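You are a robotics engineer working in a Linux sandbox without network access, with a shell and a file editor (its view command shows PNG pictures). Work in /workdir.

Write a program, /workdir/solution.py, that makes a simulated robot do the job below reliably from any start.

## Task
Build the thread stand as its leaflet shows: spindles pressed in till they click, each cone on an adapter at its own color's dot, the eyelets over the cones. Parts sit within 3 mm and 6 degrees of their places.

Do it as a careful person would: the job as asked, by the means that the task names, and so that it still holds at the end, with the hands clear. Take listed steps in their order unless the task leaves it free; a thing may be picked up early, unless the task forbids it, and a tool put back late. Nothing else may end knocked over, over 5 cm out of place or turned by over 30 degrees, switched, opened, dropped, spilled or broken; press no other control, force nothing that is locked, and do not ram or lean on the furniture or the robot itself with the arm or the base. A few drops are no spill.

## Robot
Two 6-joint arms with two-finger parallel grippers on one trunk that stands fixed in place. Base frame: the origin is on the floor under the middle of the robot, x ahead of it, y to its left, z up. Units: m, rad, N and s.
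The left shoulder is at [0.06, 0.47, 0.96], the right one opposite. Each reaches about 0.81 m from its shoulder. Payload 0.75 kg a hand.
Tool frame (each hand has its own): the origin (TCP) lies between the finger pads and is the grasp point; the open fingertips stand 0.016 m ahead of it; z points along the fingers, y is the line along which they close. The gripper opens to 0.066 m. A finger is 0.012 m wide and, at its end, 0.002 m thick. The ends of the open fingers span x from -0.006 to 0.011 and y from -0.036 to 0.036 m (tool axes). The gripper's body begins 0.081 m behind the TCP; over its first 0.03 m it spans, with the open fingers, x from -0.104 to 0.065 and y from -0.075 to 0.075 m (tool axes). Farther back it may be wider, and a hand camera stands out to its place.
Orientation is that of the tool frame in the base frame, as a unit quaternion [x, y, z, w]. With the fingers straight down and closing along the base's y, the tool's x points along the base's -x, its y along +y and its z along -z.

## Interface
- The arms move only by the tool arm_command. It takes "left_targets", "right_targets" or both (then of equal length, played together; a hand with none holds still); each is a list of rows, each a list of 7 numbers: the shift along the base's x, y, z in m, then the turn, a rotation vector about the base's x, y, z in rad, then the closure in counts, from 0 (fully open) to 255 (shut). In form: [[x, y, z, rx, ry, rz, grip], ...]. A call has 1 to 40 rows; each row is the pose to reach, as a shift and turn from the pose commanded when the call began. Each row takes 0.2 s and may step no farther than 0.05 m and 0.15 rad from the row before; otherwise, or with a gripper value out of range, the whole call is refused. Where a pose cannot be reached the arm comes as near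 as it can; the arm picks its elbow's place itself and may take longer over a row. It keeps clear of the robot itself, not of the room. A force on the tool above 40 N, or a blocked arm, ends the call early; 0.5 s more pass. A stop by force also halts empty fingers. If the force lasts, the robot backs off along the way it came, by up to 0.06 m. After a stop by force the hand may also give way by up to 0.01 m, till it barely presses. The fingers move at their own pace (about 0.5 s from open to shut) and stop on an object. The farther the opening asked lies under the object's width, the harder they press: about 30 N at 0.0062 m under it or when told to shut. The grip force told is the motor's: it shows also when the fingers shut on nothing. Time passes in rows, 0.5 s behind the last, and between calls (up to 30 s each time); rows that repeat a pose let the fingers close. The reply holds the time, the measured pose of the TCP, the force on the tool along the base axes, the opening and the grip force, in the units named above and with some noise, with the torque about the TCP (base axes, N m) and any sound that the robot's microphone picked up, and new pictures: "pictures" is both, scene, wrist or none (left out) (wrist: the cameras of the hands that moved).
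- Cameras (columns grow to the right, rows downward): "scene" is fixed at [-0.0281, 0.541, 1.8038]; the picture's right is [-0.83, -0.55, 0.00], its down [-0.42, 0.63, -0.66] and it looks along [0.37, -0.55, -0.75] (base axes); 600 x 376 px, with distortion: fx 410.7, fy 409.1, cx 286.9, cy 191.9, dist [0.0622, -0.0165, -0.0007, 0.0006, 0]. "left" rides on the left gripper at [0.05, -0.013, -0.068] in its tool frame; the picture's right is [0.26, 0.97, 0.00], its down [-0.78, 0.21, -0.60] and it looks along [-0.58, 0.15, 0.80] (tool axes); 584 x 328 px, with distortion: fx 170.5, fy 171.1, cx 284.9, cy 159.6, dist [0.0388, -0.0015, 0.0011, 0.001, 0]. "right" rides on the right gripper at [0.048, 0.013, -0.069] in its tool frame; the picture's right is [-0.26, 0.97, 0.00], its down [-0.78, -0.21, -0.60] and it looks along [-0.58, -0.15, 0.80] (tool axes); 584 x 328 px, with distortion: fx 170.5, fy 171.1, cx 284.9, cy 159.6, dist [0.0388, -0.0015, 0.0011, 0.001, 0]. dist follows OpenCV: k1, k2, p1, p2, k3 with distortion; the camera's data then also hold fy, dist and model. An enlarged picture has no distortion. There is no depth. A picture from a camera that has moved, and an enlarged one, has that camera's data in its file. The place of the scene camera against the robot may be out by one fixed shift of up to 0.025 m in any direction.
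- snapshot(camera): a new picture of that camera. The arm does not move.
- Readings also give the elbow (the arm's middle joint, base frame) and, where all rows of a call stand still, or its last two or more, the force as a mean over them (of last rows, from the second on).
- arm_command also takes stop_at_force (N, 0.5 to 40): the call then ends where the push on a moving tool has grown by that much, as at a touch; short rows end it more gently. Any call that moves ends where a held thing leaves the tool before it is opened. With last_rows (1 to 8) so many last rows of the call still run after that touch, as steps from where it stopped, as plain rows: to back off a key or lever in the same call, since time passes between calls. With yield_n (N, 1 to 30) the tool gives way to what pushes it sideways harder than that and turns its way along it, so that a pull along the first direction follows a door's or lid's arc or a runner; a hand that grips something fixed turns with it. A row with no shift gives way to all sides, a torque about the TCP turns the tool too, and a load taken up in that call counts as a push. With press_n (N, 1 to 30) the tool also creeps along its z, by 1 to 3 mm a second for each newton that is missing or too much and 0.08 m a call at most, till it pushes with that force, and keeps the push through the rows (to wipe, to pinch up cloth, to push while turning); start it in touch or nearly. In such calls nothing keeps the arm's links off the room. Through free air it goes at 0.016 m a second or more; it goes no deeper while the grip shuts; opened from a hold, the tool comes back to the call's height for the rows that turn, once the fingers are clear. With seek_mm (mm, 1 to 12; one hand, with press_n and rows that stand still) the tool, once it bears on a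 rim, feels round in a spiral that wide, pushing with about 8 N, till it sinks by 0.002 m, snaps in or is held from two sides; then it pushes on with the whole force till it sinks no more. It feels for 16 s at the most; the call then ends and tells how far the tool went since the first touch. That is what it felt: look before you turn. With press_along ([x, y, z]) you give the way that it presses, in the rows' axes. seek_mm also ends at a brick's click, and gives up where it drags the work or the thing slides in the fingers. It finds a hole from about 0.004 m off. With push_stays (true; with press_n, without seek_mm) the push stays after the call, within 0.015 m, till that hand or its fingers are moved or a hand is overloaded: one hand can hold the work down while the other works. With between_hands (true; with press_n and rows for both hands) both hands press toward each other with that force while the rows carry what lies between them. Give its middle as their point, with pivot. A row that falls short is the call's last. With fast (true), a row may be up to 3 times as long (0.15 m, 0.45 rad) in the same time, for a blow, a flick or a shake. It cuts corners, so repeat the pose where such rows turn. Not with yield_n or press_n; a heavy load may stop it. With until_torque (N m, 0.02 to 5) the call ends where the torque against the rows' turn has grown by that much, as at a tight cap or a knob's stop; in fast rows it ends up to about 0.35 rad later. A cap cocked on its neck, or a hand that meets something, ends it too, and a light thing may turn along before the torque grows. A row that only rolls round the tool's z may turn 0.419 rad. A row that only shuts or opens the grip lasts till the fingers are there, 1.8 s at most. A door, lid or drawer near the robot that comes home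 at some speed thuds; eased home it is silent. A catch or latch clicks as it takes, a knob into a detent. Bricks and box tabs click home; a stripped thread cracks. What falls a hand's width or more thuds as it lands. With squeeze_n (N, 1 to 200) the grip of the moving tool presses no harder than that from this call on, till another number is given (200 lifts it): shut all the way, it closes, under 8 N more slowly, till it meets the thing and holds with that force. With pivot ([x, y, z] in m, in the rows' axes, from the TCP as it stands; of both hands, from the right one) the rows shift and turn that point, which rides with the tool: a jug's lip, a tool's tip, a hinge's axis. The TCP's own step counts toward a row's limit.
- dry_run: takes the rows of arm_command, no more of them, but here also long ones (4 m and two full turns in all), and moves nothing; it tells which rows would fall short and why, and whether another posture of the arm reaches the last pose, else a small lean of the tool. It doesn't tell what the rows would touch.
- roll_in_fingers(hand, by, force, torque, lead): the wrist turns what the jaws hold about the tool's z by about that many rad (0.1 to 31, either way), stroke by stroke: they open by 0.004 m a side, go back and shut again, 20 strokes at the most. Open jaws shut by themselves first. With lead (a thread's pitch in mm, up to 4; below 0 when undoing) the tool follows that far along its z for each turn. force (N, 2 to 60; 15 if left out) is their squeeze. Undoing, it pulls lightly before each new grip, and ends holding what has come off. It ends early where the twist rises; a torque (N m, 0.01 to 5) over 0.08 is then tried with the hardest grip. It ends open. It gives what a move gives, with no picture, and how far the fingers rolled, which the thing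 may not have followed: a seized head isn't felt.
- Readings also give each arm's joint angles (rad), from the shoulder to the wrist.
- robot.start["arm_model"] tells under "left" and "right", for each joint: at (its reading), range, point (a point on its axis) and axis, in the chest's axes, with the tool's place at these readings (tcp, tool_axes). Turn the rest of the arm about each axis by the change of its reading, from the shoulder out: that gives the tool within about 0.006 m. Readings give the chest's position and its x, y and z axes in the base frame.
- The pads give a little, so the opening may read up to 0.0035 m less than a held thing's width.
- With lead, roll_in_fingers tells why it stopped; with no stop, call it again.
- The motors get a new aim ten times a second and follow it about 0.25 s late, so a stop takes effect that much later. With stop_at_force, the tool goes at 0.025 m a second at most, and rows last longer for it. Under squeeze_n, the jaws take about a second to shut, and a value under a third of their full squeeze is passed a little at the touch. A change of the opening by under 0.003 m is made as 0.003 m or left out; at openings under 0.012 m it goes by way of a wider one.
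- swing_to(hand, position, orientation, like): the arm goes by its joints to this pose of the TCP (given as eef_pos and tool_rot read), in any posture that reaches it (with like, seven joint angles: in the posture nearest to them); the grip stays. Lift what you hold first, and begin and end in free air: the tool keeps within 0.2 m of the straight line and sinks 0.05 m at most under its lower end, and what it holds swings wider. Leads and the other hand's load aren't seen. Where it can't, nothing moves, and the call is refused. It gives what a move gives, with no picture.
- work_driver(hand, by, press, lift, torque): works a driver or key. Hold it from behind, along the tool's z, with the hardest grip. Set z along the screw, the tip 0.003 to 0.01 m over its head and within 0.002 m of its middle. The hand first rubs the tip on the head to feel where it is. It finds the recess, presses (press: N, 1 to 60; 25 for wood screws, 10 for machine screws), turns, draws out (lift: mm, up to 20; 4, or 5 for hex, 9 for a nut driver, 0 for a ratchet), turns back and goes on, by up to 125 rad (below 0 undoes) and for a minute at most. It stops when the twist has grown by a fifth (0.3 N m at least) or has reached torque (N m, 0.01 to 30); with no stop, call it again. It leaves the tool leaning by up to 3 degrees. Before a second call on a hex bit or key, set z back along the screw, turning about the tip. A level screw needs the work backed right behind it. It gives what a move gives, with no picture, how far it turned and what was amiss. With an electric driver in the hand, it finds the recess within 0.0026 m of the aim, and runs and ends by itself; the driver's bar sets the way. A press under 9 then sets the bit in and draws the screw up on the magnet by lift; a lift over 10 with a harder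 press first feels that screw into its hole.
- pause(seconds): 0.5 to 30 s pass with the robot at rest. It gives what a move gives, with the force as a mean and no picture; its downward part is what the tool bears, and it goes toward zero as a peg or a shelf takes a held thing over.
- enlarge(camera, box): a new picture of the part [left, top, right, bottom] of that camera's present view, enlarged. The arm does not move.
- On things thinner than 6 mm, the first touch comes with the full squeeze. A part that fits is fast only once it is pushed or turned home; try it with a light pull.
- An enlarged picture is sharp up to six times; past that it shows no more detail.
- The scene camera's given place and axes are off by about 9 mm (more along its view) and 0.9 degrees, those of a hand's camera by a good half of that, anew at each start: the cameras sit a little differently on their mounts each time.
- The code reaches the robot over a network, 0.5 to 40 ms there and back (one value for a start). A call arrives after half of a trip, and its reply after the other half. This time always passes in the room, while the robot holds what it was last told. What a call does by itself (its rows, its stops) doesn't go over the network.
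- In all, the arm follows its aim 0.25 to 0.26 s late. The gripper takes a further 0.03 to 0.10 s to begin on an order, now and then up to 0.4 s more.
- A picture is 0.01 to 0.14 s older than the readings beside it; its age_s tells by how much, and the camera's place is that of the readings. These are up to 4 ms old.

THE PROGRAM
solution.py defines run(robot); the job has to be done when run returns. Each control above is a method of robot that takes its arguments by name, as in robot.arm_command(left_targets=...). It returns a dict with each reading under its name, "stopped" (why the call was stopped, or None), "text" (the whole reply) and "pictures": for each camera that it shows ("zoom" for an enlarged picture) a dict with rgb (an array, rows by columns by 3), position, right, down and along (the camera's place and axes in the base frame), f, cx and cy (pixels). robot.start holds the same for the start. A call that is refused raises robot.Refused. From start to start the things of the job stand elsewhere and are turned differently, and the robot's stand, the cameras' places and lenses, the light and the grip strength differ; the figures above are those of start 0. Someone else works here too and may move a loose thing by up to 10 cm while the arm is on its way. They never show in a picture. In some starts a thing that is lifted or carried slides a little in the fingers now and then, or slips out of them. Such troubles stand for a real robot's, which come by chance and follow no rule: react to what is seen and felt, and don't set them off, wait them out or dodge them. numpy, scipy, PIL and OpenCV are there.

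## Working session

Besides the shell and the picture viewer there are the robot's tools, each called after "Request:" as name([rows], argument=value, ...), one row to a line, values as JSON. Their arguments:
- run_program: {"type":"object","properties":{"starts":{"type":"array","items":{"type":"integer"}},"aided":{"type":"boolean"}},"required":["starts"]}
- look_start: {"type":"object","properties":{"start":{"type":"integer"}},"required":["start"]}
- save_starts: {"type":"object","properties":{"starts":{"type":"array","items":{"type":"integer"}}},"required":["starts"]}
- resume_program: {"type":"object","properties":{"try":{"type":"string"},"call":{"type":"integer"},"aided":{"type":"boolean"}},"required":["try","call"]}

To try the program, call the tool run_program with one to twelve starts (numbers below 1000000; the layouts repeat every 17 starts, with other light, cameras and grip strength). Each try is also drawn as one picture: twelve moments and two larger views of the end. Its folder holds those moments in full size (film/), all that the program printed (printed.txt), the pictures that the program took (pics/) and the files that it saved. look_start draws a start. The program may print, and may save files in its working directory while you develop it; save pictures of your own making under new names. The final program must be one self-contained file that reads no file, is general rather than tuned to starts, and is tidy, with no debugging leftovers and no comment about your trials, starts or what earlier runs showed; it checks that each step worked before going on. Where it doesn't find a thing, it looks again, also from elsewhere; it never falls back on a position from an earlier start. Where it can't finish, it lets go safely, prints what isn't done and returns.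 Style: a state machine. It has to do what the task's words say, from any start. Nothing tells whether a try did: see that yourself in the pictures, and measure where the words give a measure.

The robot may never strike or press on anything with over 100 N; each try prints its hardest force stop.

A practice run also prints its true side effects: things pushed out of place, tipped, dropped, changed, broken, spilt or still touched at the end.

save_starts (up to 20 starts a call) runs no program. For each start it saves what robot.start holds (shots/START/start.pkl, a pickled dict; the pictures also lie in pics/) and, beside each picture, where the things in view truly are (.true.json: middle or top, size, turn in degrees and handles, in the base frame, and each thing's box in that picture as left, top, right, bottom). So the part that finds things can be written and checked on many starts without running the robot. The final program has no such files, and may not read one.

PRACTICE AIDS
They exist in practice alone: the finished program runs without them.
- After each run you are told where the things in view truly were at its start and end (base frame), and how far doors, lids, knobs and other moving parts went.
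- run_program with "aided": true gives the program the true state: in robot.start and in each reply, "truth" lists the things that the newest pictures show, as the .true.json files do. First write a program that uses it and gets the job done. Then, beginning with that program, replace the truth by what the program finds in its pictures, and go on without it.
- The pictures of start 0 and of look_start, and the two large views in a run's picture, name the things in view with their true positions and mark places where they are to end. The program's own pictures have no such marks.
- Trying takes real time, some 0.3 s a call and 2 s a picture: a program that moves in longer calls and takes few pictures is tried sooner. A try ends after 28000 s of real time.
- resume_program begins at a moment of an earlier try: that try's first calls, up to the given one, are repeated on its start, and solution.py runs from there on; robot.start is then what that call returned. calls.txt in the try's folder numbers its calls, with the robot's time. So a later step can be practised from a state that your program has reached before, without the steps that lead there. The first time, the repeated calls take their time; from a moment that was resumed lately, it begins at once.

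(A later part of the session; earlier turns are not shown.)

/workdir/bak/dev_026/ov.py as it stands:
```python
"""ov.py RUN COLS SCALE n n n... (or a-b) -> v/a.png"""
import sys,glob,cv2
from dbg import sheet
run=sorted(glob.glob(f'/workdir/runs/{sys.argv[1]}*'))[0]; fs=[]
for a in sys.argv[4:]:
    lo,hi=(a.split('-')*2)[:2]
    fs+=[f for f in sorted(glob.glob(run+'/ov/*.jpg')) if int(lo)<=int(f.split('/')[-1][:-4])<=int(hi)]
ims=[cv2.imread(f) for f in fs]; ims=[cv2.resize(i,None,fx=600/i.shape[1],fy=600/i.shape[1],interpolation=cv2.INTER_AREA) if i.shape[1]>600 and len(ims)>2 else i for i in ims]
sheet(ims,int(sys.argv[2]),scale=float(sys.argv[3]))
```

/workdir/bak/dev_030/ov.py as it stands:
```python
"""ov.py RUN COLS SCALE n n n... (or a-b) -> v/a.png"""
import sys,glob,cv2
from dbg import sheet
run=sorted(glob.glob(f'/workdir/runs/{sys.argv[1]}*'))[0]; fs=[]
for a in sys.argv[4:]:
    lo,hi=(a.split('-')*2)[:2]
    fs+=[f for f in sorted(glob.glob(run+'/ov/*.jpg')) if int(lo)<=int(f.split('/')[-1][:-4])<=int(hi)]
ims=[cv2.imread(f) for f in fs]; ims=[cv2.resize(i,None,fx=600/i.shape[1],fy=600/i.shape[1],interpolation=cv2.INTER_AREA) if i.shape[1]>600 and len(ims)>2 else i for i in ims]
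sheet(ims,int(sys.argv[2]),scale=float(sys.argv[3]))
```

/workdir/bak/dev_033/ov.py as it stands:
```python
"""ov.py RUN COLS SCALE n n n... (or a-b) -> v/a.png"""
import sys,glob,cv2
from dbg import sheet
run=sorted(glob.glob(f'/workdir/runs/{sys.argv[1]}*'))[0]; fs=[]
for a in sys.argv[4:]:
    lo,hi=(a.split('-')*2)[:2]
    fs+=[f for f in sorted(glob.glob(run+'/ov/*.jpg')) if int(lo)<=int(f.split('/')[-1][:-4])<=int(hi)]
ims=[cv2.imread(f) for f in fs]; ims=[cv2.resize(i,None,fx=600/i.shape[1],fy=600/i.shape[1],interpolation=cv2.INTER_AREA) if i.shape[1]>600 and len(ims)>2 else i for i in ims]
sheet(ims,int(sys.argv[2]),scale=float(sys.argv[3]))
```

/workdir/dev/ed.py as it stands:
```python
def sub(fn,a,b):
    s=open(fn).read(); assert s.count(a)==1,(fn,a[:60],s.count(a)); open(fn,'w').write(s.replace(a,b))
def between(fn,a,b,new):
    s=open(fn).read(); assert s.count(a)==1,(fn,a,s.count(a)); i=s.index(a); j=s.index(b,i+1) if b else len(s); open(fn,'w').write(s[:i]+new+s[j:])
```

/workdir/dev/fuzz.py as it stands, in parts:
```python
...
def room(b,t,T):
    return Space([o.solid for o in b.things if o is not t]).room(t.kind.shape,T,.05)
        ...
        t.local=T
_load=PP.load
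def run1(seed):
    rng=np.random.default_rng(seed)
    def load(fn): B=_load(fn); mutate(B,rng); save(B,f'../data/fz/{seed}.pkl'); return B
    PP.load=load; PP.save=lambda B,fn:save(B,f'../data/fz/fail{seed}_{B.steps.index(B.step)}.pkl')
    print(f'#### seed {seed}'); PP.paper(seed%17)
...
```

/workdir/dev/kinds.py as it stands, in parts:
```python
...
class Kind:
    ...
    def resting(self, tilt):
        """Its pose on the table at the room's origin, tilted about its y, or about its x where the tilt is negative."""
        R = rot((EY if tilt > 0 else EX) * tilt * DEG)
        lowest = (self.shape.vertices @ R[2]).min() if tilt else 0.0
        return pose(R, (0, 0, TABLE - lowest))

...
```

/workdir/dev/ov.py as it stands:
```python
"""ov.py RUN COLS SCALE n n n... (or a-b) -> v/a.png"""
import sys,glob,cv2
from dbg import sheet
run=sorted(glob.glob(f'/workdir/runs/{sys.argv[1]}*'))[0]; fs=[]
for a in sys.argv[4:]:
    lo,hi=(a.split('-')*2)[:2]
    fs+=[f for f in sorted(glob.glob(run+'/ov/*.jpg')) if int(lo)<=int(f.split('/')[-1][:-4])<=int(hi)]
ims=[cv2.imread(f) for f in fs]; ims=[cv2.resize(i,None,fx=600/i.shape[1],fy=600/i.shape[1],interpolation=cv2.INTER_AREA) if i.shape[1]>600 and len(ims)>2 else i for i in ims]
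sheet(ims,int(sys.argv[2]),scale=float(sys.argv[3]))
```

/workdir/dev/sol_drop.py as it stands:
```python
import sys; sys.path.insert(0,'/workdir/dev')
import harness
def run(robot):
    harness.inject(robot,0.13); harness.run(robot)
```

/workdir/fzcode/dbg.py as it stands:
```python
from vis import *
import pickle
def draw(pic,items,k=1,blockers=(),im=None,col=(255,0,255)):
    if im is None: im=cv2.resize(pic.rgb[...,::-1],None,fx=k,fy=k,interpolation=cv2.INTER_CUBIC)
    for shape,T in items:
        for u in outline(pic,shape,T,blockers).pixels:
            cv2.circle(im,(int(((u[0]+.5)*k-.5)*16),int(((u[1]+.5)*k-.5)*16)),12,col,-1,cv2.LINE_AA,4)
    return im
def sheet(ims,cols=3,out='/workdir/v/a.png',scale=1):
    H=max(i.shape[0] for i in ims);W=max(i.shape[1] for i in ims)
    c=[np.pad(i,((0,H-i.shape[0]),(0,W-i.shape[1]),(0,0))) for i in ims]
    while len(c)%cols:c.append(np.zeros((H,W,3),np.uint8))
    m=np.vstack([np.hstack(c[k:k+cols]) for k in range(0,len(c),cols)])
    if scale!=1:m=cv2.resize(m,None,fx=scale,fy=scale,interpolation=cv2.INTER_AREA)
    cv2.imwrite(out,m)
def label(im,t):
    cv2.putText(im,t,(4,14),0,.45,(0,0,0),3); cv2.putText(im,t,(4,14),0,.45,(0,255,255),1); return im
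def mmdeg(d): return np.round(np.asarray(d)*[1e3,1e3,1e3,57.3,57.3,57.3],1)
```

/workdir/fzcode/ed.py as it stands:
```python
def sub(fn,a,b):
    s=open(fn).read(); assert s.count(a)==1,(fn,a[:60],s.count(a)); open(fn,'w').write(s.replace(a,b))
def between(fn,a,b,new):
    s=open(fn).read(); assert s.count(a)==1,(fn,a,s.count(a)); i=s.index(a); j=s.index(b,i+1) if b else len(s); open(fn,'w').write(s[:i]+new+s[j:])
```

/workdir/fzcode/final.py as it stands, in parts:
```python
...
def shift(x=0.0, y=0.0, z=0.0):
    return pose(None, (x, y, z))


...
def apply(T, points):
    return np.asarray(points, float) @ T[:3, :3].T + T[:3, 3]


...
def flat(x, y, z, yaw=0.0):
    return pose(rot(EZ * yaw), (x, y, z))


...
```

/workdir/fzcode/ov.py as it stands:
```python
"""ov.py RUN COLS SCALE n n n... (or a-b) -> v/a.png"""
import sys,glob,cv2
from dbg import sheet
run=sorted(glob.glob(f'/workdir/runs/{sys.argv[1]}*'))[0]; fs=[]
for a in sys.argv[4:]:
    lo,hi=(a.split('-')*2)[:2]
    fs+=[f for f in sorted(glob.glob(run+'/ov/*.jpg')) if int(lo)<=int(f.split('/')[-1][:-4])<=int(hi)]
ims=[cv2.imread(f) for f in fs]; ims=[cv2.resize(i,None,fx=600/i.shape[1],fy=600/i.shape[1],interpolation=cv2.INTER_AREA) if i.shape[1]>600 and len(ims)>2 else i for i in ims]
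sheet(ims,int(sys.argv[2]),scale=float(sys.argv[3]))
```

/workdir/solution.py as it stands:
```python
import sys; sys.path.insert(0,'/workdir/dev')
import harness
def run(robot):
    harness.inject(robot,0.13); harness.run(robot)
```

```bash
cd /workdir/dev; python - <<'E'
from ed import *
sub('fuzz.py','''_load=PP.load
''','''    if seed_now[0]>=100:
        for t in b.things:
            if t.kind.shape not in HANDLED or t.kind.name=='spindle' or rng.random()>.3: continue
            T0=t.local; t.local=gone; drop=rng.random()<.4
            for k in range(300):
                a,r=U(0,6.3),U(.04,.1); d=r*np.array([np.cos(a),np.sin(a),0])
                T=flat(T0[0,3]+d[0],T0[1,3]+d[1],0,U(-3.14,3.14))@t.kind.resting(t.kind.tilts[rng.integers(len(t.kind.tilts))] if t.kind.name!='adapter' else 95) if drop or t.kind.name=='mast' else shift(*d)@T0
                V=apply(T,t.kind.shape.vertices)
                if room(b,t,T)>.008 and V[:,0].min()>f+.01 and V[:,1].min()>b.wall+.02: print('moved',t.kind.name,T[:2,3],'drop' if drop else ''); break
            else: T=T0
            t.local=T
seed_now=[0]
_load=PP.load
''')
sub('fuzz.py','''    rng=np.random.default_rng(seed)
''','''    rng=np.random.default_rng(seed); seed_now[0]=seed
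''')
E
rm -rf ../fzcode; mkdir ../fzcode; cp *.py ../fzcode; cd ../fzcode; export OMP_NUM_THREADS=1; nohup nice -n 19 python fuzz.py 100 160 > ../v/fz1.txt 2>&1 &
cd /workdir; cp dev/sol_drop.py solution.py
```

```text
(no output)
```

Request:
run_program(starts=[341,349,350,351,352,353,354,355,356], aided=true)

```text
start 341: the program ran to its end; ended at 1145 s after 618 calls; force stops 0; side effects: threads spindle3 on the floor; picture: runs/039_start341/film.png
truly, at the start (base frame, m): thread stand base middle [0.542, -0.17, 0.928], turned -102.0 degrees; cone adapter middle [0.523, 0.014, 0.922], turned 115.0 degrees; red thread cone middle [0.398, -0.437, 0.95], turned 126.0 degrees; cone adapter middle [0.434, -0.079, 0.922], turned -108.0 degrees; yellow thread cone middle [0.503, -0.355, 0.95], turned -90.0 degrees; cone adapter middle [0.394, -0.191, 0.922], turned -69.0 degrees; green thread cone middle [0.475, -0.418, 0.95], turned 5.0 degrees; cone adapter middle [0.39, -0.305, 0.922], turned -101.0 degrees; blue thread cone middle [0.468, -0.546, 0.95], turned 144.0 degrees; flat mast middle [0.426, 0.025, 0.994], turned -91.0 degrees; thread guide bar middle [0.581, -0.486, 0.917], turned -86.0 degrees; cone spindle middle [0.431, 0.317, 0.941], turned 69.0 degrees; cone spindle middle [0.483, 0.232, 0.922], turned 126.0 degrees; cone spindle middle [0.39, 0.107, 0.922], turned -33.0 degrees; cone spindle middle [0.372, 0.088, 0.922], turned 56.0 degrees; spindle rack middle [0.428, 0.143, 0.923], turned -91.0 degrees
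truly, at the end (base frame, m): thread stand base middle [0.542, -0.17, 0.928], turned -102.0 degrees; cone adapter middle [0.523, 0.014, 0.922], turned 115.0 degrees; red thread cone middle [0.398, -0.437, 0.95], turned 126.0 degrees; cone adapter middle [0.434, -0.079, 0.922], turned -108.0 degrees; yellow thread cone middle [0.503, -0.355, 0.95], turned -90.0 degrees; cone adapter middle [0.393, -0.191, 0.922], turned -70.0 degrees; green thread cone middle [0.475, -0.418, 0.95], turned 5.0 degrees; cone adapter middle [0.39, -0.305, 0.922], turned -101.0 degrees; blue thread cone middle [0.468, -0.546, 0.95], turned 144.0 degrees; flat mast middle [0.426, 0.025, 0.994], turned -91.0 degrees; thread guide bar middle [0.581, -0.486, 0.917], turned -86.0 degrees; cone spindle middle [0.548, -0.07, 0.954], turned 66.0 degrees; cone spindle middle [0.535, -0.135, 0.954], turned 24.0 degrees; cone spindle middle [0.521, -0.199, 0.954], turned -16.0 degrees
truly, parts that move: spares drawer slides from 0 (shut) to 320 (open) mm: 0 at the start, 0 to 0 on the way, 0 at the end; glue drawer slides from 0 (shut) to 320 (open) mm: 0 at the start, 0 to 0 on the way, 0 at the end
#75 press_home: the spindle does not go on
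#113 DROP spindle left at [0.43 0.12 1.05] row 21/23
#115 hand_over: the left hand was stopped on its way
#145 pick: the spindle is not where it was
#232 DROP spindle left at [0.4  0.12 1.02] row 17/32
#234 hand_over: the left hand was stopped on its way
#343 DROP spindle right at [ 0.52 -0.15  1.05] row 7/15
#345 line_up: the right hand was stopped on its way
#409 make_room: no spindle is within sight and reach
#436 make_room: no spindle is within sight and reach
#462 make_room: no spindle is within sight and reach
#488 make_room: no spindle is within sight and reach
#514 make_room: no spindle is within sight and reach
#540 make_room: no spindle is within sight and reach
#566 make_room: no spindle is within sight and reach
#592 make_room: no spindle is within sight and reach
#618 make_room: no spindle is within sight and reach
done 3 calls 618 wall 1970 cpu 358 rss 290

start 349: the program ran to its end; ended at 1039 s after 622 calls; force stops 0; side effects: threads adapter3 on the floor; picture: runs/039_start349/film.png
truly, at the start (base frame, m): thread stand base middle [0.548, -0.171, 0.928], turned -93.0 degrees; cone adapter middle [0.447, -0.082, 0.922], turned 108.0 degrees; red thread cone middle [0.427, -0.526, 0.95], turned -169.0 degrees; cone adapter middle [0.438, -0.162, 0.922], turned 87.0 degrees; yellow thread cone middle [0.539, -0.408, 0.95], turned -135.0 degrees; cone adapter middle [0.437, -0.211, 0.922], turned -19.0 degrees; green thread cone middle [0.449, -0.357, 0.95], turned 164.0 degrees; cone adapter middle [0.452, -0.281, 0.922], turned -8.0 degrees; blue thread cone middle [0.539, -0.561, 0.95], turned -25.0 degrees; flat mast middle [0.496, 0.01, 0.994], turned -82.0 degrees; thread guide bar middle [0.634, -0.441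, 0.917], turned -94.0 degrees; cone spindle middle [0.421, 0.294, 0.92], turned -156.0 degrees; cone spindle middle [0.474, 0.179, 0.963], turned -82.0 degrees; cone spindle middle [0.482, 0.121, 0.963], turned -82.0 degrees; cone spindle middle [0.489, 0.064, 0.963], turned -82.0 degrees; spindle rack middle [0.481, 0.127, 0.923], turned -82.0 degrees
truly, at the end (base frame, m): thread stand base middle [0.548, -0.171, 0.928], turned -93.0 degrees; cone adapter middle [0.54, -0.071, 0.944], turned 121.0 degrees; red thread cone middle [0.427, -0.526, 0.95], turned -169.0 degrees; cone adapter middle [0.532, -0.203, 0.944], turned 85.0 degrees; yellow thread cone middle [0.539, -0.408, 0.95], turned -135.0 degrees; cone adapter middle [0.536, -0.137, 0.944], turned -22.0 degrees; green thread cone middle [0.449, -0.357, 0.95], turned 164.0 degrees; blue thread cone middle [0.539, -0.561, 0.95], turned -25.0 degrees; flat mast middle [0.496, 0.011, 0.994], turned -82.0 degrees; thread guide bar middle [0.634, -0.441, 0.917], turned -94.0 degrees; cone spindle middle [0.536, -0.137, 0.954], turned 4.0 degrees; cone spindle middle [0.528, -0.269, 0.954], turned 56.0 degrees; cone spindle middle [0.532, -0.203, 0.954], turned -112.0 degrees; cone spindle middle [0.54, -0.071, 0.954], turned -19.0 degrees
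truly, parts that move: glue drawer slides from 0 (shut) to 320 (open) mm: 0 at the start, 0 to 0 on the way, 0 at the end; spares drawer slides from 0 (shut) to 320 (open) mm: 0 at the start, 0 to 0 on the way, 0 at the end
#70 DROP spindle right at [ 0.42 -0.03  1.12] row 7/23
#72 line_up: the right hand was stopped on its way
#172 DROP spindle right at [ 0.52 -0.21  1.02] row 9/14
#174 line_up: the right hand was stopped on its way
#180 check_seat: the spindle is not to be seen on its seat
#403 DROP adapter right at [ 0.46 -0.28  0.95] row 3/7
#405 pick: the right hand was stopped
#437 DROP adapter right at [ 0.45 -0.27  0.99] row 6/35
#439 line_up: the right hand was stopped on its way
#466 make_room: no adapter is within sight and reach
#492 make_room: no adapter is within sight and reach
#518 make_room: no adapter is within sight and reach
#544 make_room: no adapter is within sight and reach
#570 make_room: no adapter is within sight and reach
#596 make_room: no adapter is within sight and reach
#622 make_room: no adapter is within sight and reach
done 7 calls 622 wall 1704 cpu 265 rss 297

start 350: the program ran to its end; ended at 1069 s after 669 calls; force stops 0; side effects: none; picture: runs/039_start350/film.png
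truly, at the start (base frame, m): thread stand base middle [0.466, -0.262, 0.928], turned -96.0 degrees; cone adapter middle [0.344, -0.11, 0.922], turned 2.0 degrees; red thread cone middle [0.376, -0.653, 0.95], turned -70.0 degrees; cone adapter middle [0.343, -0.178, 0.922], turned -89.0 degrees; yellow thread cone middle [0.437, -0.463, 0.95], turned -89.0 degrees; cone adapter middle [0.343, -0.288, 0.922], turned -62.0 degrees; green thread cone middle [0.362, -0.488, 0.95], turned -161.0 degrees; cone adapter middle [0.348, -0.386, 0.922], turned 165.0 degrees; blue thread cone middle [0.414, -0.559, 0.95], turned -99.0 degrees; flat mast middle [0.363, -0.032, 0.994], turned -98.0 degrees; thread guide bar middle [0.511, -0.52, 0.917], turned -89.0 degrees; cone spindle middle [0.455, 0.233, 0.922], turned -57.0 degrees; cone spindle middle [0.35, 0.183, 0.922], turned -169.0 degrees; cone spindle middle [0.38, 0.079, 0.963], turned -98.0 degrees; cone spindle middle [0.371, 0.022, 0.963], turned -98.0 degrees; red thread drawer middle [0.717, 0.493, 1.086], slid to 0.0 (shut 0.0, open 0.135)
truly, at the end (base frame, m): thread stand base middle [0.466, -0.262, 0.928], turned -96.0 degrees; red thread cone middle [0.464, -0.161, 0.972], turned -5.0 degrees; yellow thread cone middle [0.456, -0.228, 0.972], turned -66.0 degrees; green thread cone middle [0.449, -0.293, 0.972], turned -138.0 degrees; cone adapter middle [0.455, -0.228, 0.944], turned 157.0 degrees; blue thread cone middle [0.443, -0.359, 0.972], turned -75.0 degrees; flat mast middle [0.5, -0.266, 0.994], turned -96.0 degrees; thread guide bar middle [0.479, -0.263, 1.063], turned -96.0 degrees; cone spindle middle [0.449, -0.294, 0.954], turned 78.0 degrees; cone spindle middle [0.442, -0.359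, 0.954], turned -178.0 degrees; cone spindle middle [0.456, -0.228, 0.954], turned -82.0 degrees
truly, parts that move: red thread drawer slides from 0 (shut) to 135 (open) mm: 0 at the start, 0 to 0 on the way, 0 at the end; glue drawer slides from 0 (shut) to 320 (open) mm: 0 at the start, 0 to 0 on the way, 0 at the end; spares drawer slides from 0 (shut) to 320 (open) mm: 0 at the start, 0 to 0 on the way, 0 at the end
#238 pick: the adapter is not where it was
#242 pick: the adapter is not where it was
#275 DROP adapter right at [ 0.41 -0.25  1.02] row 4/13
#277 line_up: the right hand was stopped on its way
#389 DROP adapter right at [ 0.34 -0.23  0.95] row 3/7
#391 pick: the right hand was stopped
#634 press_home: the bar does not go on
done 14 calls 669 wall 1869 cpu 226 rss 273

start 351: the program ran to its end; ended at 932 s after 400 calls; force stops 0; side effects: none; picture: runs/039_start351/film.png
truly, at the start (base frame, m): thread stand base middle [0.526, -0.162, 0.928], turned -95.0 degrees; cone adapter middle [0.408, -0.062, 0.922], turned 94.0 degrees; red thread cone middle [0.417, -0.527, 0.95], turned -1.0 degrees; cone adapter middle [0.412, -0.216, 0.922], turned -121.0 degrees; yellow thread cone middle [0.496, -0.355, 0.95], turned -61.0 degrees; cone adapter middle [0.37, -0.272, 0.922], turned 39.0 degrees; green thread cone middle [0.4, -0.416, 0.95], turned -87.0 degrees; cone adapter middle [0.424, -0.298, 0.922], turned -22.0 degrees; blue thread cone middle [0.469, -0.439, 0.95], turned -180.0 degrees; flat mast middle [0.429, 0.066, 0.994], turned -106.0 degrees; thread guide bar middle [0.593, -0.458, 0.917], turned -90.0 degrees; cone spindle middle [0.465, 0.36, 0.922], turned 128.0 degrees; cone spindle middle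 [0.513, 0.203, 0.922], turned -46.0 degrees; cone spindle middle [0.522, 0.141, 0.922], turned 48.0 degrees; cone spindle middle [0.394, 0.164, 0.922], turned 157.0 degrees; spindle rack middle [0.462, 0.179, 0.923], turned -106.0 degrees
truly, at the end (base frame, m): thread stand base middle [0.526, -0.162, 0.928], turned -95.0 degrees; cone adapter middle [0.408, -0.062, 0.922], turned 94.0 degrees; red thread cone middle [0.417, -0.527, 0.95], turned -1.0 degrees; cone adapter middle [0.412, -0.216, 0.922], turned -121.0 degrees; yellow thread cone middle [0.496, -0.355, 0.95], turned -61.0 degrees; cone adapter middle [0.37, -0.272, 0.922], turned 39.0 degrees; green thread cone middle [0.4, -0.416, 0.95], turned -87.0 degrees; cone adapter middle [0.424, -0.298, 0.922], turned -22.0 degrees; blue thread cone middle [0.469, -0.439, 0.95], turned -180.0 degrees; flat mast middle [0.429, 0.066, 0.994], turned -106.0 degrees; thread guide bar middle [0.593, -0.458, 0.917], turned -90.0 degrees; cone spindle middle [0.52, -0.063, 0.954], turned 57.0 degrees; cone spindle middle [0.501, 0.195, 0.936], turned 25.0 degrees; cone spindle middle [0.509, -0.194, 0.954], turned 166.0 degrees; cone spindle middle [0.515, -0.128, 0.954], turned 53.0 degrees
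truly, parts that move: spares drawer slides from 0 (shut) to 320 (open) mm: 0 at the start, 0 to 0 on the way, 0 at the end
#187 DROP spindle left at [0.44 0.26 1.09] row 16/34
#189 hand_over: the left hand was stopped on its way
#214 pick: the spindle is not where it was
#245 pick: the fingers closed to 0.0 mm
#271 pick: the spindle is not where it was
#297 pick: the spindle is not where it was
#323 pick: the spindle is not where it was
#349 pick: the spindle is not where it was
#374 pick: the spindle is not where it was
#399 pick: the spindle is not where it was
done 3 calls 400 wall 1552 cpu 293 rss 253

start 352: the program ran to its end; ended at 1202 s after 730 calls; force stops 0; side effects: thread red was pushed out of place; picture: runs/039_start352/film.png
truly, at the start (base frame, m): thread stand base middle [0.577, -0.201, 0.928], turned -92.0 degrees; cone adapter middle [0.483, -0.081, 0.922], turned 165.0 degrees; cone adapter middle [0.469, -0.189, 0.922], turned -106.0 degrees; yellow thread cone middle [0.535, -0.429, 0.95], turned -108.0 degrees; cone adapter middle [0.467, -0.274, 0.922], turned -81.0 degrees; green thread cone middle [0.452, -0.442, 0.95], turned -13.0 degrees; cone adapter middle [0.463, -0.359, 0.922], turned -150.0 degrees; blue thread cone middle [0.56, -0.539, 0.95], turned -87.0 degrees; flat mast middle [0.485, 0.02, 0.994], turned -87.0 degrees; thread guide bar middle [0.634, -0.508, 0.917], turned -89.0 degrees; cone spindle middle [0.51, 0.279, 0.922], turned 83.0 degrees; cone spindle middle [0.436, 0.209, 0.922], turned -5.0 degrees; cone spindle middle [0.524, 0.155, 0.934], turned 6.0 degrees; cone spindle middle [0.483, 0.074, 0.963], turned -87.0 degrees; spindle rack middle [0.479, 0.138, 0.923],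 turned -87.0 degrees; odds drawer middle [0.564, 0.37, 0.748], slid to 0.0 (shut 0.0, open 0.32)
truly, at the end (base frame, m): thread stand base middle [0.577, -0.201, 0.928], turned -92.0 degrees; red thread cone middle [0.566, -0.102, 0.972], turned 173.0 degrees; yellow thread cone middle [0.564, -0.167, 0.972], turned -65.0 degrees; green thread cone middle [0.562, -0.232, 0.972], turned 14.0 degrees; blue thread cone middle [0.561, -0.298, 0.972], turned -67.0 degrees; flat mast middle [0.611, -0.202, 0.994], turned -91.0 degrees; thread guide bar middle [0.589, -0.201, 1.063], turned -91.0 degrees
truly, parts that move: odds drawer slides from 0 (shut) to 320 (open) mm: 0 at the start, 0 to 0 on the way, 0 at the end; glue drawer slides from 0 (shut) to 320 (open) mm: 0 at the start, 0 to 0 on the way, 0 at the end; spares drawer slides from 0 (shut) to 320 (open) mm: 0 at the start, 0 to 0 on the way, 0 at the end; bobbins drawer slides from 0 (shut) to 135 (open) mm: -0 at the start, -0 to -0 on the way, -0 at the end; bulb drawer slides from 0 (shut) to 320 (open) mm: 0 at the start, 0 to 0 on the way, 0 at the end
#83 DROP spindle left at [0.5  0.11 1.04] row 12/15
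#85 hand_over: the left hand was stopped on its way
#288 check_seat: the spindle is not home
#450 DROP red cone right at [ 0.57 -0.41  1.1 ] row 12/28
#452 line_up: the right hand was stopped on its way
#615 make_room: no mast is within sight and reach
done 14 calls 730 wall 2018 cpu 223 rss 272

start 353: the program ran to its end; ended at 1250 s after 750 calls; force stops 0; side effects: threads cone2 on the floor; picture: runs/039_start353/film.png
truly, at the start (base frame, m): thread stand base middle [0.501, -0.235, 0.928], turned -97.0 degrees; cone adapter middle [0.392, -0.123, 0.922], turned 44.0 degrees; red thread cone middle [0.486, -0.619, 0.95], turned 110.0 degrees; cone adapter middle [0.387, -0.2, 0.922], turned -70.0 degrees; yellow thread cone middle [0.503, -0.439, 0.95], turned 103.0 degrees; cone adapter middle [0.4, -0.259, 0.922], turned -99.0 degrees; green thread cone middle [0.418, -0.421, 0.95], turned -150.0 degrees; cone adapter middle [0.389, -0.345, 0.922], turned 43.0 degrees; blue thread cone middle [0.428, -0.547, 0.95], turned -90.0 degrees; flat mast middle [0.396, -0.045, 0.994], turned -89.0 degrees; thread guide bar middle [0.596, -0.52, 0.917], turned -90.0 degrees; cone spindle middle [0.529, 0.196, 0.922], turned 59.0 degrees; cone spindle middle [0.393, 0.125, 0.963], turned -89.0 degrees; cone spindle middle [0.431, 0.043, 0.922], turned -138.0 degrees; cone spindle middle [0.437, -0.015, 0.935], turned 3.0 degrees; red thread drawer middle [0.767, 0.543, 1.086], slid to 0.0 (shut 0.0, open 0.135)
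truly, at the end (base frame, m): thread stand base middle [0.501, -0.235, 0.928], turned -97.0 degrees; cone adapter middle [0.475, -0.331, 0.944], turned 124.0 degrees; red thread cone middle [0.499, -0.136, 0.972], turned -125.0 degrees; yellow thread cone middle [0.491, -0.2, 0.972], turned -141.0 degrees; cone adapter middle [0.483, -0.266, 0.944], turned 51.0 degrees; blue thread cone middle [0.428, -0.547, 0.95], turned -90.0 degrees; flat mast middle [0.396, -0.046, 0.994], turned -89.0 degrees; thread guide bar middle [0.596, -0.52, 0.917], turned -90.0 degrees; cone spindle middle [0.475, -0.331, 0.954], turned 106.0 degrees; cone spindle middle [0.483, -0.266, 0.954], turned 175.0 degrees
truly, parts that move: red thread drawer slides from 0 (shut) to 135 (open) mm: 0 at the start, 0 to 0 on the way, 0 at the end; glue drawer slides from 0 (shut) to 320 (open) mm: 0 at the start, 0 to 0 on the way, 0 at the end; spares drawer slides from 0 (shut) to 320 (open) mm: 0 at the start, 0 to 0 on the way, 0 at the end; odds drawer slides from 0 (shut) to 320 (open) mm: 0 at the start, 0 to 0 on the way, 0 at the end; yellow thread drawer slides from 0 (shut) to 135 (open) mm: 0 at the start, 0 to 0 on the way, 0 at the end
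#155 make_room: no spindle is within sight and reach
#155 make_room: no spindle is within sight and reach
#191 DROP spindle left at [0.47 0.01 1.04] row 11/15
#193 hand_over: the left hand was stopped on its way
#437 DROP yellow cone right at [ 0.51 -0.39  1.05] row 4/16
#439 line_up: the right hand was stopped on its way
#472 DROP yellow cone right at [ 0.49 -0.42  1.06] row 9/36
#474 line_up: the right hand was stopped on its way
#557 DROP green cone right at [ 0.47 -0.27  1.09] row 8/13
#559 line_up: the right hand was stopped on its way
#565 check_seat: the green cone is not to be seen on its seat
#592 make_room: no green cone is within sight and reach
#618 make_room: no green cone is within sight and reach
#644 make_room: no green cone is within sight and reach
#671 make_room: no green cone is within sight and reach
#697 make_room: no green cone is within sight and reach
#724 make_room: no green cone is within sight and reach
#750 make_room: no green cone is within sight and reach
done 10 calls 750 wall 1961 cpu 281 rss 298

start 354: the program ran to its end; ended at 1006 s after 648 calls; force stops 0; side effects: none; picture: runs/039_start354/film.png
truly, at the start (base frame, m): thread stand base middle [0.513, -0.216, 0.928], turned -94.0 degrees; cone adapter middle [0.389, -0.111, 0.922], turned -38.0 degrees; red thread cone middle [0.396, -0.533, 0.95], turned -180.0 degrees; cone adapter middle [0.414, -0.25, 0.922], turned -64.0 degrees; yellow thread cone middle [0.44, -0.411, 0.95], turned -67.0 degrees; cone adapter middle [0.392, -0.186, 0.922], turned -111.0 degrees; green thread cone middle [0.353, -0.388, 0.95], turned -99.0 degrees; cone adapter middle [0.418, -0.34, 0.922], turned -1.0 degrees; blue thread cone middle [0.436, -0.598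, 0.95], turned -101.0 degrees; flat mast middle [0.368, -0.021, 0.994], turned -87.0 degrees; thread guide bar middle [0.528, -0.503, 0.917], turned -88.0 degrees; cone spindle middle [0.431, 0.252, 0.922], turned 142.0 degrees; cone spindle middle [0.359, 0.149, 0.963], turned -87.0 degrees; cone spindle middle [0.438, 0.045, 0.922], turned 32.0 degrees; cone spindle middle [0.365, 0.033, 0.963], turned -87.0 degrees; red thread drawer middle [0.717, 0.543, 1.086], slid to 0.0 (shut 0.0, open 0.135)
truly, at the end (base frame, m): thread stand base middle [0.513, -0.216, 0.928], turned -94.0 degrees; red thread cone middle [0.505, -0.115, 0.972], turned -124.0 degrees; yellow thread cone middle [0.502, -0.182, 0.972], turned -28.0 degrees; green thread cone middle [0.496, -0.248, 0.972], turned -79.0 degrees; blue thread cone middle [0.492, -0.313, 0.972], turned -45.0 degrees; flat mast middle [0.547, -0.218, 0.994], turned -94.0 degrees; thread guide bar middle [0.525, -0.216, 1.063], turned -94.0 degrees; cone spindle middle [0.497, -0.248, 0.954], turned 14.0 degrees; cone spindle middle [0.501, -0.182, 0.954], turned -121.0 degrees; cone spindle middle [0.492, -0.313, 0.954], turned 123.0 degrees; cone spindle middle [0.506, -0.116, 0.954], turned -64.0 degrees
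truly, parts that move: red thread drawer slides from 0 (shut) to 135 (open) mm: 0 at the start, 0 to 0 on the way, 0 at the end; glue drawer slides from 0 (shut) to 320 (open) mm: 0 at the start, 0 to 0 on the way, 0 at the end; spares drawer slides from 0 (shut) to 320 (open) mm: 0 at the start, 0 to 0 on the way, 0 at the end
#173 DROP spindle right at [ 0.46 -0.26  1.11] row 17/36
#175 line_up: the right hand was stopped on its way
#309 DROP adapter right at [ 0.4  -0.18  0.96] row 4/7
#311 pick: the right hand was stopped
#343 DROP adapter right at [ 0.4  -0.19  1.04] row 3/12
#345 line_up: the right hand was stopped on its way
#506 DROP green cone right at [ 0.35 -0.39  0.98] row 3/7
#508 pick: the right hand was stopped
#570 DROP blue cone right at [ 0.49 -0.32  1.05] row 13/16
#572 line_up: the right hand was stopped on its way
done 14 calls 648 wall 1732 cpu 206 rss 267

start 355: the program ran to its end; ended at 726 s after 395 calls; force stops 0; side effects: none; picture: runs/039_start355/film.png
truly, at the start (base frame, m): thread stand base middle [0.499, -0.165, 0.928], turned -86.0 degrees; cone adapter middle [0.323, -0.042, 0.922], turned 101.0 degrees; red thread cone middle [0.34, -0.456, 0.95], turned 90.0 degrees; cone adapter middle [0.391, -0.149, 0.922], turned -56.0 degrees; yellow thread cone middle [0.458, -0.403, 0.95], turned -116.0 degrees; cone adapter middle [0.338, -0.178, 0.922], turned -75.0 degrees; green thread cone middle [0.362, -0.331, 0.95], turned -138.0 degrees; cone adapter middle [0.353, -0.243, 0.922], turned -165.0 degrees; blue thread cone middle [0.425, -0.495, 0.95], turned -72.0 degrees; flat mast middle [0.365, 0.025, 0.994], turned -92.0 degrees; thread guide bar middle [0.536, -0.445, 0.917], turned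 -90.0 degrees; cone spindle middle [0.424, 0.295, 0.922], turned 177.0 degrees; cone spindle middle [0.331, 0.212, 0.922], turned -159.0 degrees; cone spindle middle [0.308, 0.131, 0.922], turned 179.0 degrees; cone spindle middle [0.4, 0.017, 0.922], turned -138.0 degrees; red thread drawer middle [0.717, 0.593, 1.086], slid to 0.0 (shut 0.0, open 0.135)
truly, at the end (base frame, m): thread stand base middle [0.499, -0.165, 0.928], turned -86.0 degrees; cone adapter middle [0.323, -0.042, 0.922], turned 101.0 degrees; red thread cone middle [0.34, -0.456, 0.95], turned 90.0 degrees; cone adapter middle [0.391, -0.149, 0.922], turned -56.0 degrees; yellow thread cone middle [0.458, -0.403, 0.95], turned -116.0 degrees; cone adapter middle [0.338, -0.178, 0.922], turned -75.0 degrees; green thread cone middle [0.362, -0.331, 0.95], turned -138.0 degrees; cone adapter middle [0.353, -0.243, 0.922], turned -165.0 degrees; blue thread cone middle [0.425, -0.495, 0.95], turned -72.0 degrees; flat mast middle [0.492, 0.345, 0.921], turned -99.0 degrees; thread guide bar middle [0.536, -0.445, 0.917], turned -90.0 degrees; cone spindle middle [0.478, -0.067, 0.954], turned 106.0 degrees; cone spindle middle [0.504, -0.131, 0.94], turned 164.0 degrees; cone spindle middle [0.483, -0.133, 0.954], turned 90.0 degrees; cone spindle middle [0.4, 0.017, 0.922], turned -139.0 degrees
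truly, parts that move: red thread drawer slides from 0 (shut) to 135 (open) mm: 0 at the start, 0 to 0 on the way, 0 at the end
#154 DROP spindle right at [ 0.49 -0.18  1.03] row 20/26
#156 line_up: the right hand was stopped on its way
#162 check_seat: the spindle is not home
#195 DROP spindle right at [ 0.48 -0.19  1.01] row 4/10
#197 line_up: the right hand was stopped on its way
#226 press_home: the spindle does not go on
#290 press_home: the spindle does not go on
#332 press_home: the spindle does not go on
#350 pick: the spindle is not where it was
done 2 calls 395 wall 1270 cpu 209 rss 290

start 356: the program ran to its end; ended at 988 s after 646 calls; force stops 0; side effects: none; picture: runs/039_start356/film.png
truly, at the start (base frame, m): thread stand base middle [0.512, -0.215, 0.928], turned -87.0 degrees; cone adapter middle [0.36, -0.062, 0.922], turned -110.0 degrees; red thread cone middle [0.358, -0.533, 0.95], turned 26.0 degrees; cone adapter middle [0.421, -0.223, 0.922], turned -107.0 degrees; yellow thread cone middle [0.445, -0.402, 0.95], turned -109.0 degrees; cone adapter middle [0.337, -0.155, 0.922], turned -41.0 degrees; green thread cone middle [0.365, -0.448, 0.95], turned -97.0 degrees; cone adapter middle [0.355, -0.288, 0.922], turned 52.0 degrees; blue thread cone middle [0.462, -0.5, 0.95], turned -5.0 degrees; flat mast middle [0.417, 0.023, 0.994], turned -85.0 degrees; thread guide bar middle [0.542, -0.519, 0.917], turned -91.0 degrees; cone spindle middle [0.356, 0.224, 0.922], turned -143.0 degrees; cone spindle middle [0.401, 0.192, 0.963], turned -85.0 degrees; cone spindle middle [0.407, 0.135, 0.963], turned -85.0 degrees; cone spindle middle [0.339, -0.015, 0.922], turned 71.0 degrees; red thread drawer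 middle [0.716, 0.543, 1.086], slid to 0.0 (shut 0.0, open 0.135)
truly, at the end (base frame, m): thread stand base middle [0.512, -0.215, 0.928], turned -87.0 degrees; cone adapter middle [0.504, -0.315, 0.944], turned -136.0 degrees; red thread cone middle [0.493, -0.117, 0.972], turned 45.0 degrees; yellow thread cone middle [0.495, -0.183, 0.972], turned -89.0 degrees; cone adapter middle [0.495, -0.183, 0.944], turned -52.0 degrees; green thread cone middle [0.499, -0.249, 0.972], turned -63.0 degrees; cone adapter middle [0.492, -0.117, 0.944], turned 85.0 degrees; blue thread cone middle [0.504, -0.315, 0.972], turned 14.0 degrees; flat mast middle [0.546, -0.213, 0.994], turned -86.0 degrees; thread guide bar middle [0.524, -0.214, 1.063], turned -86.0 degrees; cone spindle middle [0.492, -0.117, 0.954], turned -101.0 degrees; cone spindle middle [0.504, -0.315, 0.954], turned 5.0 degrees
truly, parts that move: red thread drawer slides from 0 (shut) to 135 (open) mm: 0 at the start, 0 to 0 on the way, 0 at the end; glue drawer slides from 0 (shut) to 320 (open) mm: 0 at the start, 0 to 0 on the way, 0 at the end; spares drawer slides from 0 (shut) to 320 (open) mm: 0 at the start, 0 to 0 on the way, 0 at the end
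#111 DROP spindle left at [ 0.34 -0.01  0.95] row 3/7
#113 pick: the left hand was stopped
#144 DROP spindle left at [0.35 0.23 0.95] row 3/7
#146 pick: the left hand was stopped
#194 DROP spindle right at [ 0.5  -0.25  0.98] row 14/17
#196 line_up: the right hand was stopped on its way
#457 pick: the yellow cone is not where it was
done 14 calls 646 wall 1693 cpu 199 rss 297
```

```bash
cd /workdir/dev; python lg.py 039_start351 185 300 | cut -c1-400; grep -n "new spin\|GRIP" ../runs/039_start351/log.txt | tail -14 | cut -c1-150; python lg.py 039_start355 140 400 | cut -c1-700;  python lg.py 039_start353 120 160 | cut -c1-400; python lg.py 039_start352 590 650 | cut -c1-400; python ov.py 039_start351 3 0.75 197 201 214 243 244 271
```

```text
/workdir/runs/039_start351  | 186 HAND_ !! #187 DROP spindle left at [0.44 0.26 1.09] row 16/34 <188 heard: thud> !! hand_over: the left hand was stopped on its way
189 RECOV
189 SURVE xlspin
211 PICK spindle L:h16 w11/25 l-60 c1.0 t45 xlspin xlspin !! pick: the spindle is not where it was
214 RECOV
215 SURVE xsspin xlspin
237 PICK spindle L:h54 w11/25 l60 c2.0 t33 xlbar xlspin !! pick: the fingers closed to 0.0 mm
245 RECOV
245 SURVE
268 PICK spindle L:h16 w11/25 l-60 c1.0 t49 xlspin xlspin !! pick: the spindle is not where it was
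271 RECOV
272 SURVE xsspin xlspin xlspin
294 PICK spindle L:h16 w11/25 l-60 c1.0 t35 xlspin xlspin !! pick: the spindle is not where it was
297 RECOV
298 SURVE xsspin xsthim xlspin xlspin
964:   #332 scene new spindle sh0.52 cov0.87 sup46 d[-0.   0.1 -0.1 -0.  -0.4 -0.3]
977:   #337 left new spindle sh0.73 cov0.99 sup74 d[-0.4 -0.7 -0.4  0.1 -0.1  0. ]
1014:      GRIP left h16 w11/25 l-60 c1.0 at [0.47 0.2  0.97] tilt 31
1020:   #349 left new spindle sh0.63 cov0.99 sup57 d[ 0.2  0.   1.2 -0.4 -0.1 -0.3]
1047:   #357 scene new spindle sh0.52 cov0.87 sup47 d[-0.1  0.2 -0.3 -0.  -1.2 -1. ]
1054:   #360 left new spindle sh0.93 cov1.00 sup85 d[-0.1  0.6 -0.5  0.9 -0.6  0.6]
1067:   #362 left new spindle sh0.63 cov0.99 sup74 d[ 0.8  1.   0.3  0.5 -0.5 -0.4]
1101:      GRIP left h16 w11/25 l-75 c0.7 at [0.47 0.2  0.97] tilt 39
1108:   #374 left new spindle sh0.56 cov0.99 sup48 d[-0.3  0.5  0.9 -2.5 -1.4 -0.9]
1135:   #382 scene new spindle sh0.53 cov0.87 sup46 d[-0.1  0.2 -0.3 -0.  -1.2 -1.1]
1142:   #385 left new spindle sh0.65 cov0.87 sup62 d[-0.2  0.3 -0.1  0.2 -0.1  0.6]
1151:   #387 left new spindle sh0.60 cov0.99 sup84 d[-0.2  0.4 -0.7  0.6 -0.5  0.2]
1181:      GRIP left h16 w11/25 l-60 c1.0 at [0.47 0.2  0.97] tilt 33
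1190:   #399 left new spindle sh0.54 cov0.97 sup51 d[-0.3  0.3  0.6 -2.3 -1.  -0.8]
/workdir/runs/039_start355  | 153 LINE_ !! #154 DROP spindle right at [ 0.49 -0.18  1.03] row 20/26 !! line_up: the right hand was stopped on its way
156 RECOV | 156 CHECK xrspin xrspin 5.5/0.0 s4.5/2.9 xrspin xrspin 4.5/2.9 s4.7/3.0 !! check_seat: the spindle is not home
162 RECOV
162 SURVE xrspin | 184 PRESS R:h20 w11/25 l0 c0.9 t0 xrspin xrspin xrspin xrspin | 194 LINE_ !! #195 DROP spindle right at [ 0.48 -0.19  1.01] row 4/10 !! line_up: the right hand was stopped on its way
197 RECOV xsspin xrspin xrspin | 205 LINE_ xrspin xrspin xrspin s22.7/1.3 22.8/1.2 12.1/1.6 14.5/3.5 14.1/0.6 9.3/0.2 3.3/0.4 | 220 PRESS P10:0.1 1.3/0.4 <225 stopped in row 4 (right hand): the held thing left the tool; the comma> P15:23.2 !! press_home: the spindle does not go on
226 RECOV
226 SURVE
251 PICK spindle R:h31 w11/25 l0 c0.5 t0 xrspin xrspin xrspin xrspin xrspin xrspin xrspin xrspin xrspin xrspin xrspin xrspin xrspin xrspin | 261 LINE_ xrspin xrspin xrspin xrspin xsspin s-22.2/30.1 -22.2/30.2 xrspin 18.8/13.7 xsspin s18.8/13.7 xrspin 16.5/1.1 xsspin s16.5/1.1 xrspin 12.0/1.7 xsspin s12.0/1.7 xrspin 13.5/1.2 xsspin s13.5/1.2 xrspin 14.2/0.2 xsspin s14.2/0.2 xrspin 9.0/1.0 xsspin s9.0/1.0 xrspin 3.3/0.8 xsspin s3.3/0.9 | 287 PRESS P10:2.8 !! press_home: the spindle does not go on
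290 RECOV xsspin xrspin xrspin xrspin xrspin | 300 LINE_ xrspin xrspin xrspin xrspin xrspin xrspin xsspin s26.7/0.3 xrspin 26.9/0.8 xrspin 15.1/3.5 xsspin s15.1/3.5 xrspin 18.0/5.6 xsspin s18.0/5.6 xrspin 12.3/2.5 xsspin s12.3/2.5 xrspin 13.7/0.9 xsspin s13.7/0.9 xrspin 13.8/1.3 xsspin s13.8/1.3 xrspin 15.6/1.4 xsspin s15.6/1.4 xrspin 9.4/2.0 xsspin s9.4/2.0 xrspin 4.7/1.9 xsspin s4.7/1.9 | 329 PRESS P10:9.0 !! press_home: the spindle does not go on
332 RECOV xsspin | 341 SET_D xrspin xrspin xrspin xrspin xrspin
347 PICK spindle R:h50 w11/25 l0 c1.4 t43 xrspin xrspin !! pick: the spindle is not where it was
350 RECOV
351 SURVE xlspin xlspin xrspin xrspin
377 PICK spindle | 377 MAKE_
377 PICK mast L:h102 w8/22 l-45 c2.0 t0 xlmast | 387 SET_D xlmast | 394 FINIS
/workdir/runs/039_start353  | 130 LINE_ xrspin s28.6/2.7 28.4/2.8 16.1/3.0 13.9/0.6 14.0/0.4 9.5/0.2 4.3/0.3 | 146 PRESS P10:0.5 0.7/0.7 <151 heard: snap> P15:0.7* | 154 CHECK 0.1/0.2
155 PICK spindle | 155 MAKE_ !! make_room: no spindle is within sight and reach
155 RECOV
155 PICK spindle | 155 MAKE_ !! make_room: no spindle is within sight and reach
155 RECOV
155 SURVE xsleaf xsspin
/workdir/runs/039_start352  | 593 LINE_ xrblue xrblue s75.3/0.1 75.1/0.4 28.9/1.0 24.0/1.1 19.1/1.7 | 606 PRESS P4:1.0 0.0/1.3 | 614 CHECK 0.4/0.8
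615 PICK mast | 615 MAKE_ !! make_room: no mast is within sight and reach
615 RECOV
615 SURVE
637 PICK mast L:h48 w8/22 l135 c1.1 t90 xlmast | 647 HAND_ R:h99 w24/38 l-45 c1.2 t76
```

View /workdir/v/a.png

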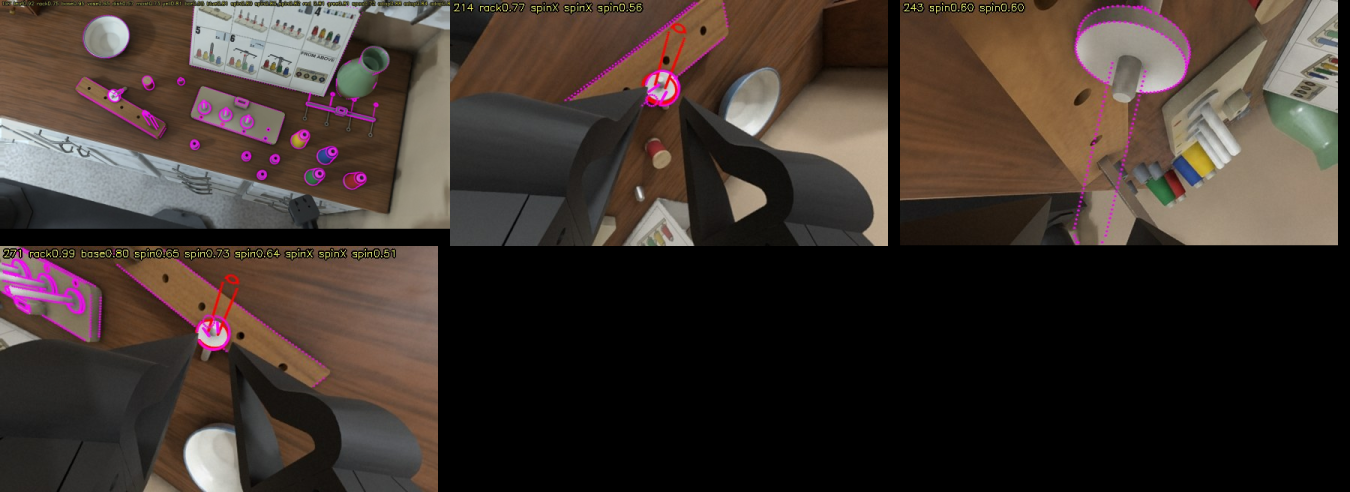

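```bash
cd /workdir/dev; grep -n "new spin\|GRIP" ../runs/039_start355/log.txt | tail -9 | cut -c1-150; python ov.py 039_start355 4 0.6 157-158 187-193 207-209 222 234 249-256 260-265
```

```text
213:      GRIP left h17 w11/25 l90 c1.3 at [0.31 0.13 0.92] tilt 102
239:      GRIP right h45 w11/25 l15 c1.4 at [0.47 0.03 1.05] tilt 28
329:      GRIP left h2 w4/18 l90 c2.6 at [0.33 0.22 0.92] tilt 102
356:      GRIP right h31 w11/25 l0 c0.5 at [0.48 0.01 1.05] tilt 57
493:      GRIP right h20 w11/25 l0 c0.9 at [ 0.49 -0.19  0.96] tilt 0
693:   #248 right new spindle sh0.81 cov0.87 sup17 d[-2.3 -4.4 -4.8  0.   0.   0. ]
708:      GRIP right h31 w11/25 l0 c0.5 at [ 0.49 -0.2   0.94] tilt 0
989:      GRIP right h50 w11/25 l0 c1.4 at [ 0.49 -0.01  0.94] tilt 43
1110:      GRIP left h102 w8/22 l-45 c2.0 at [0.37 0.03 0.99] tilt 0
```

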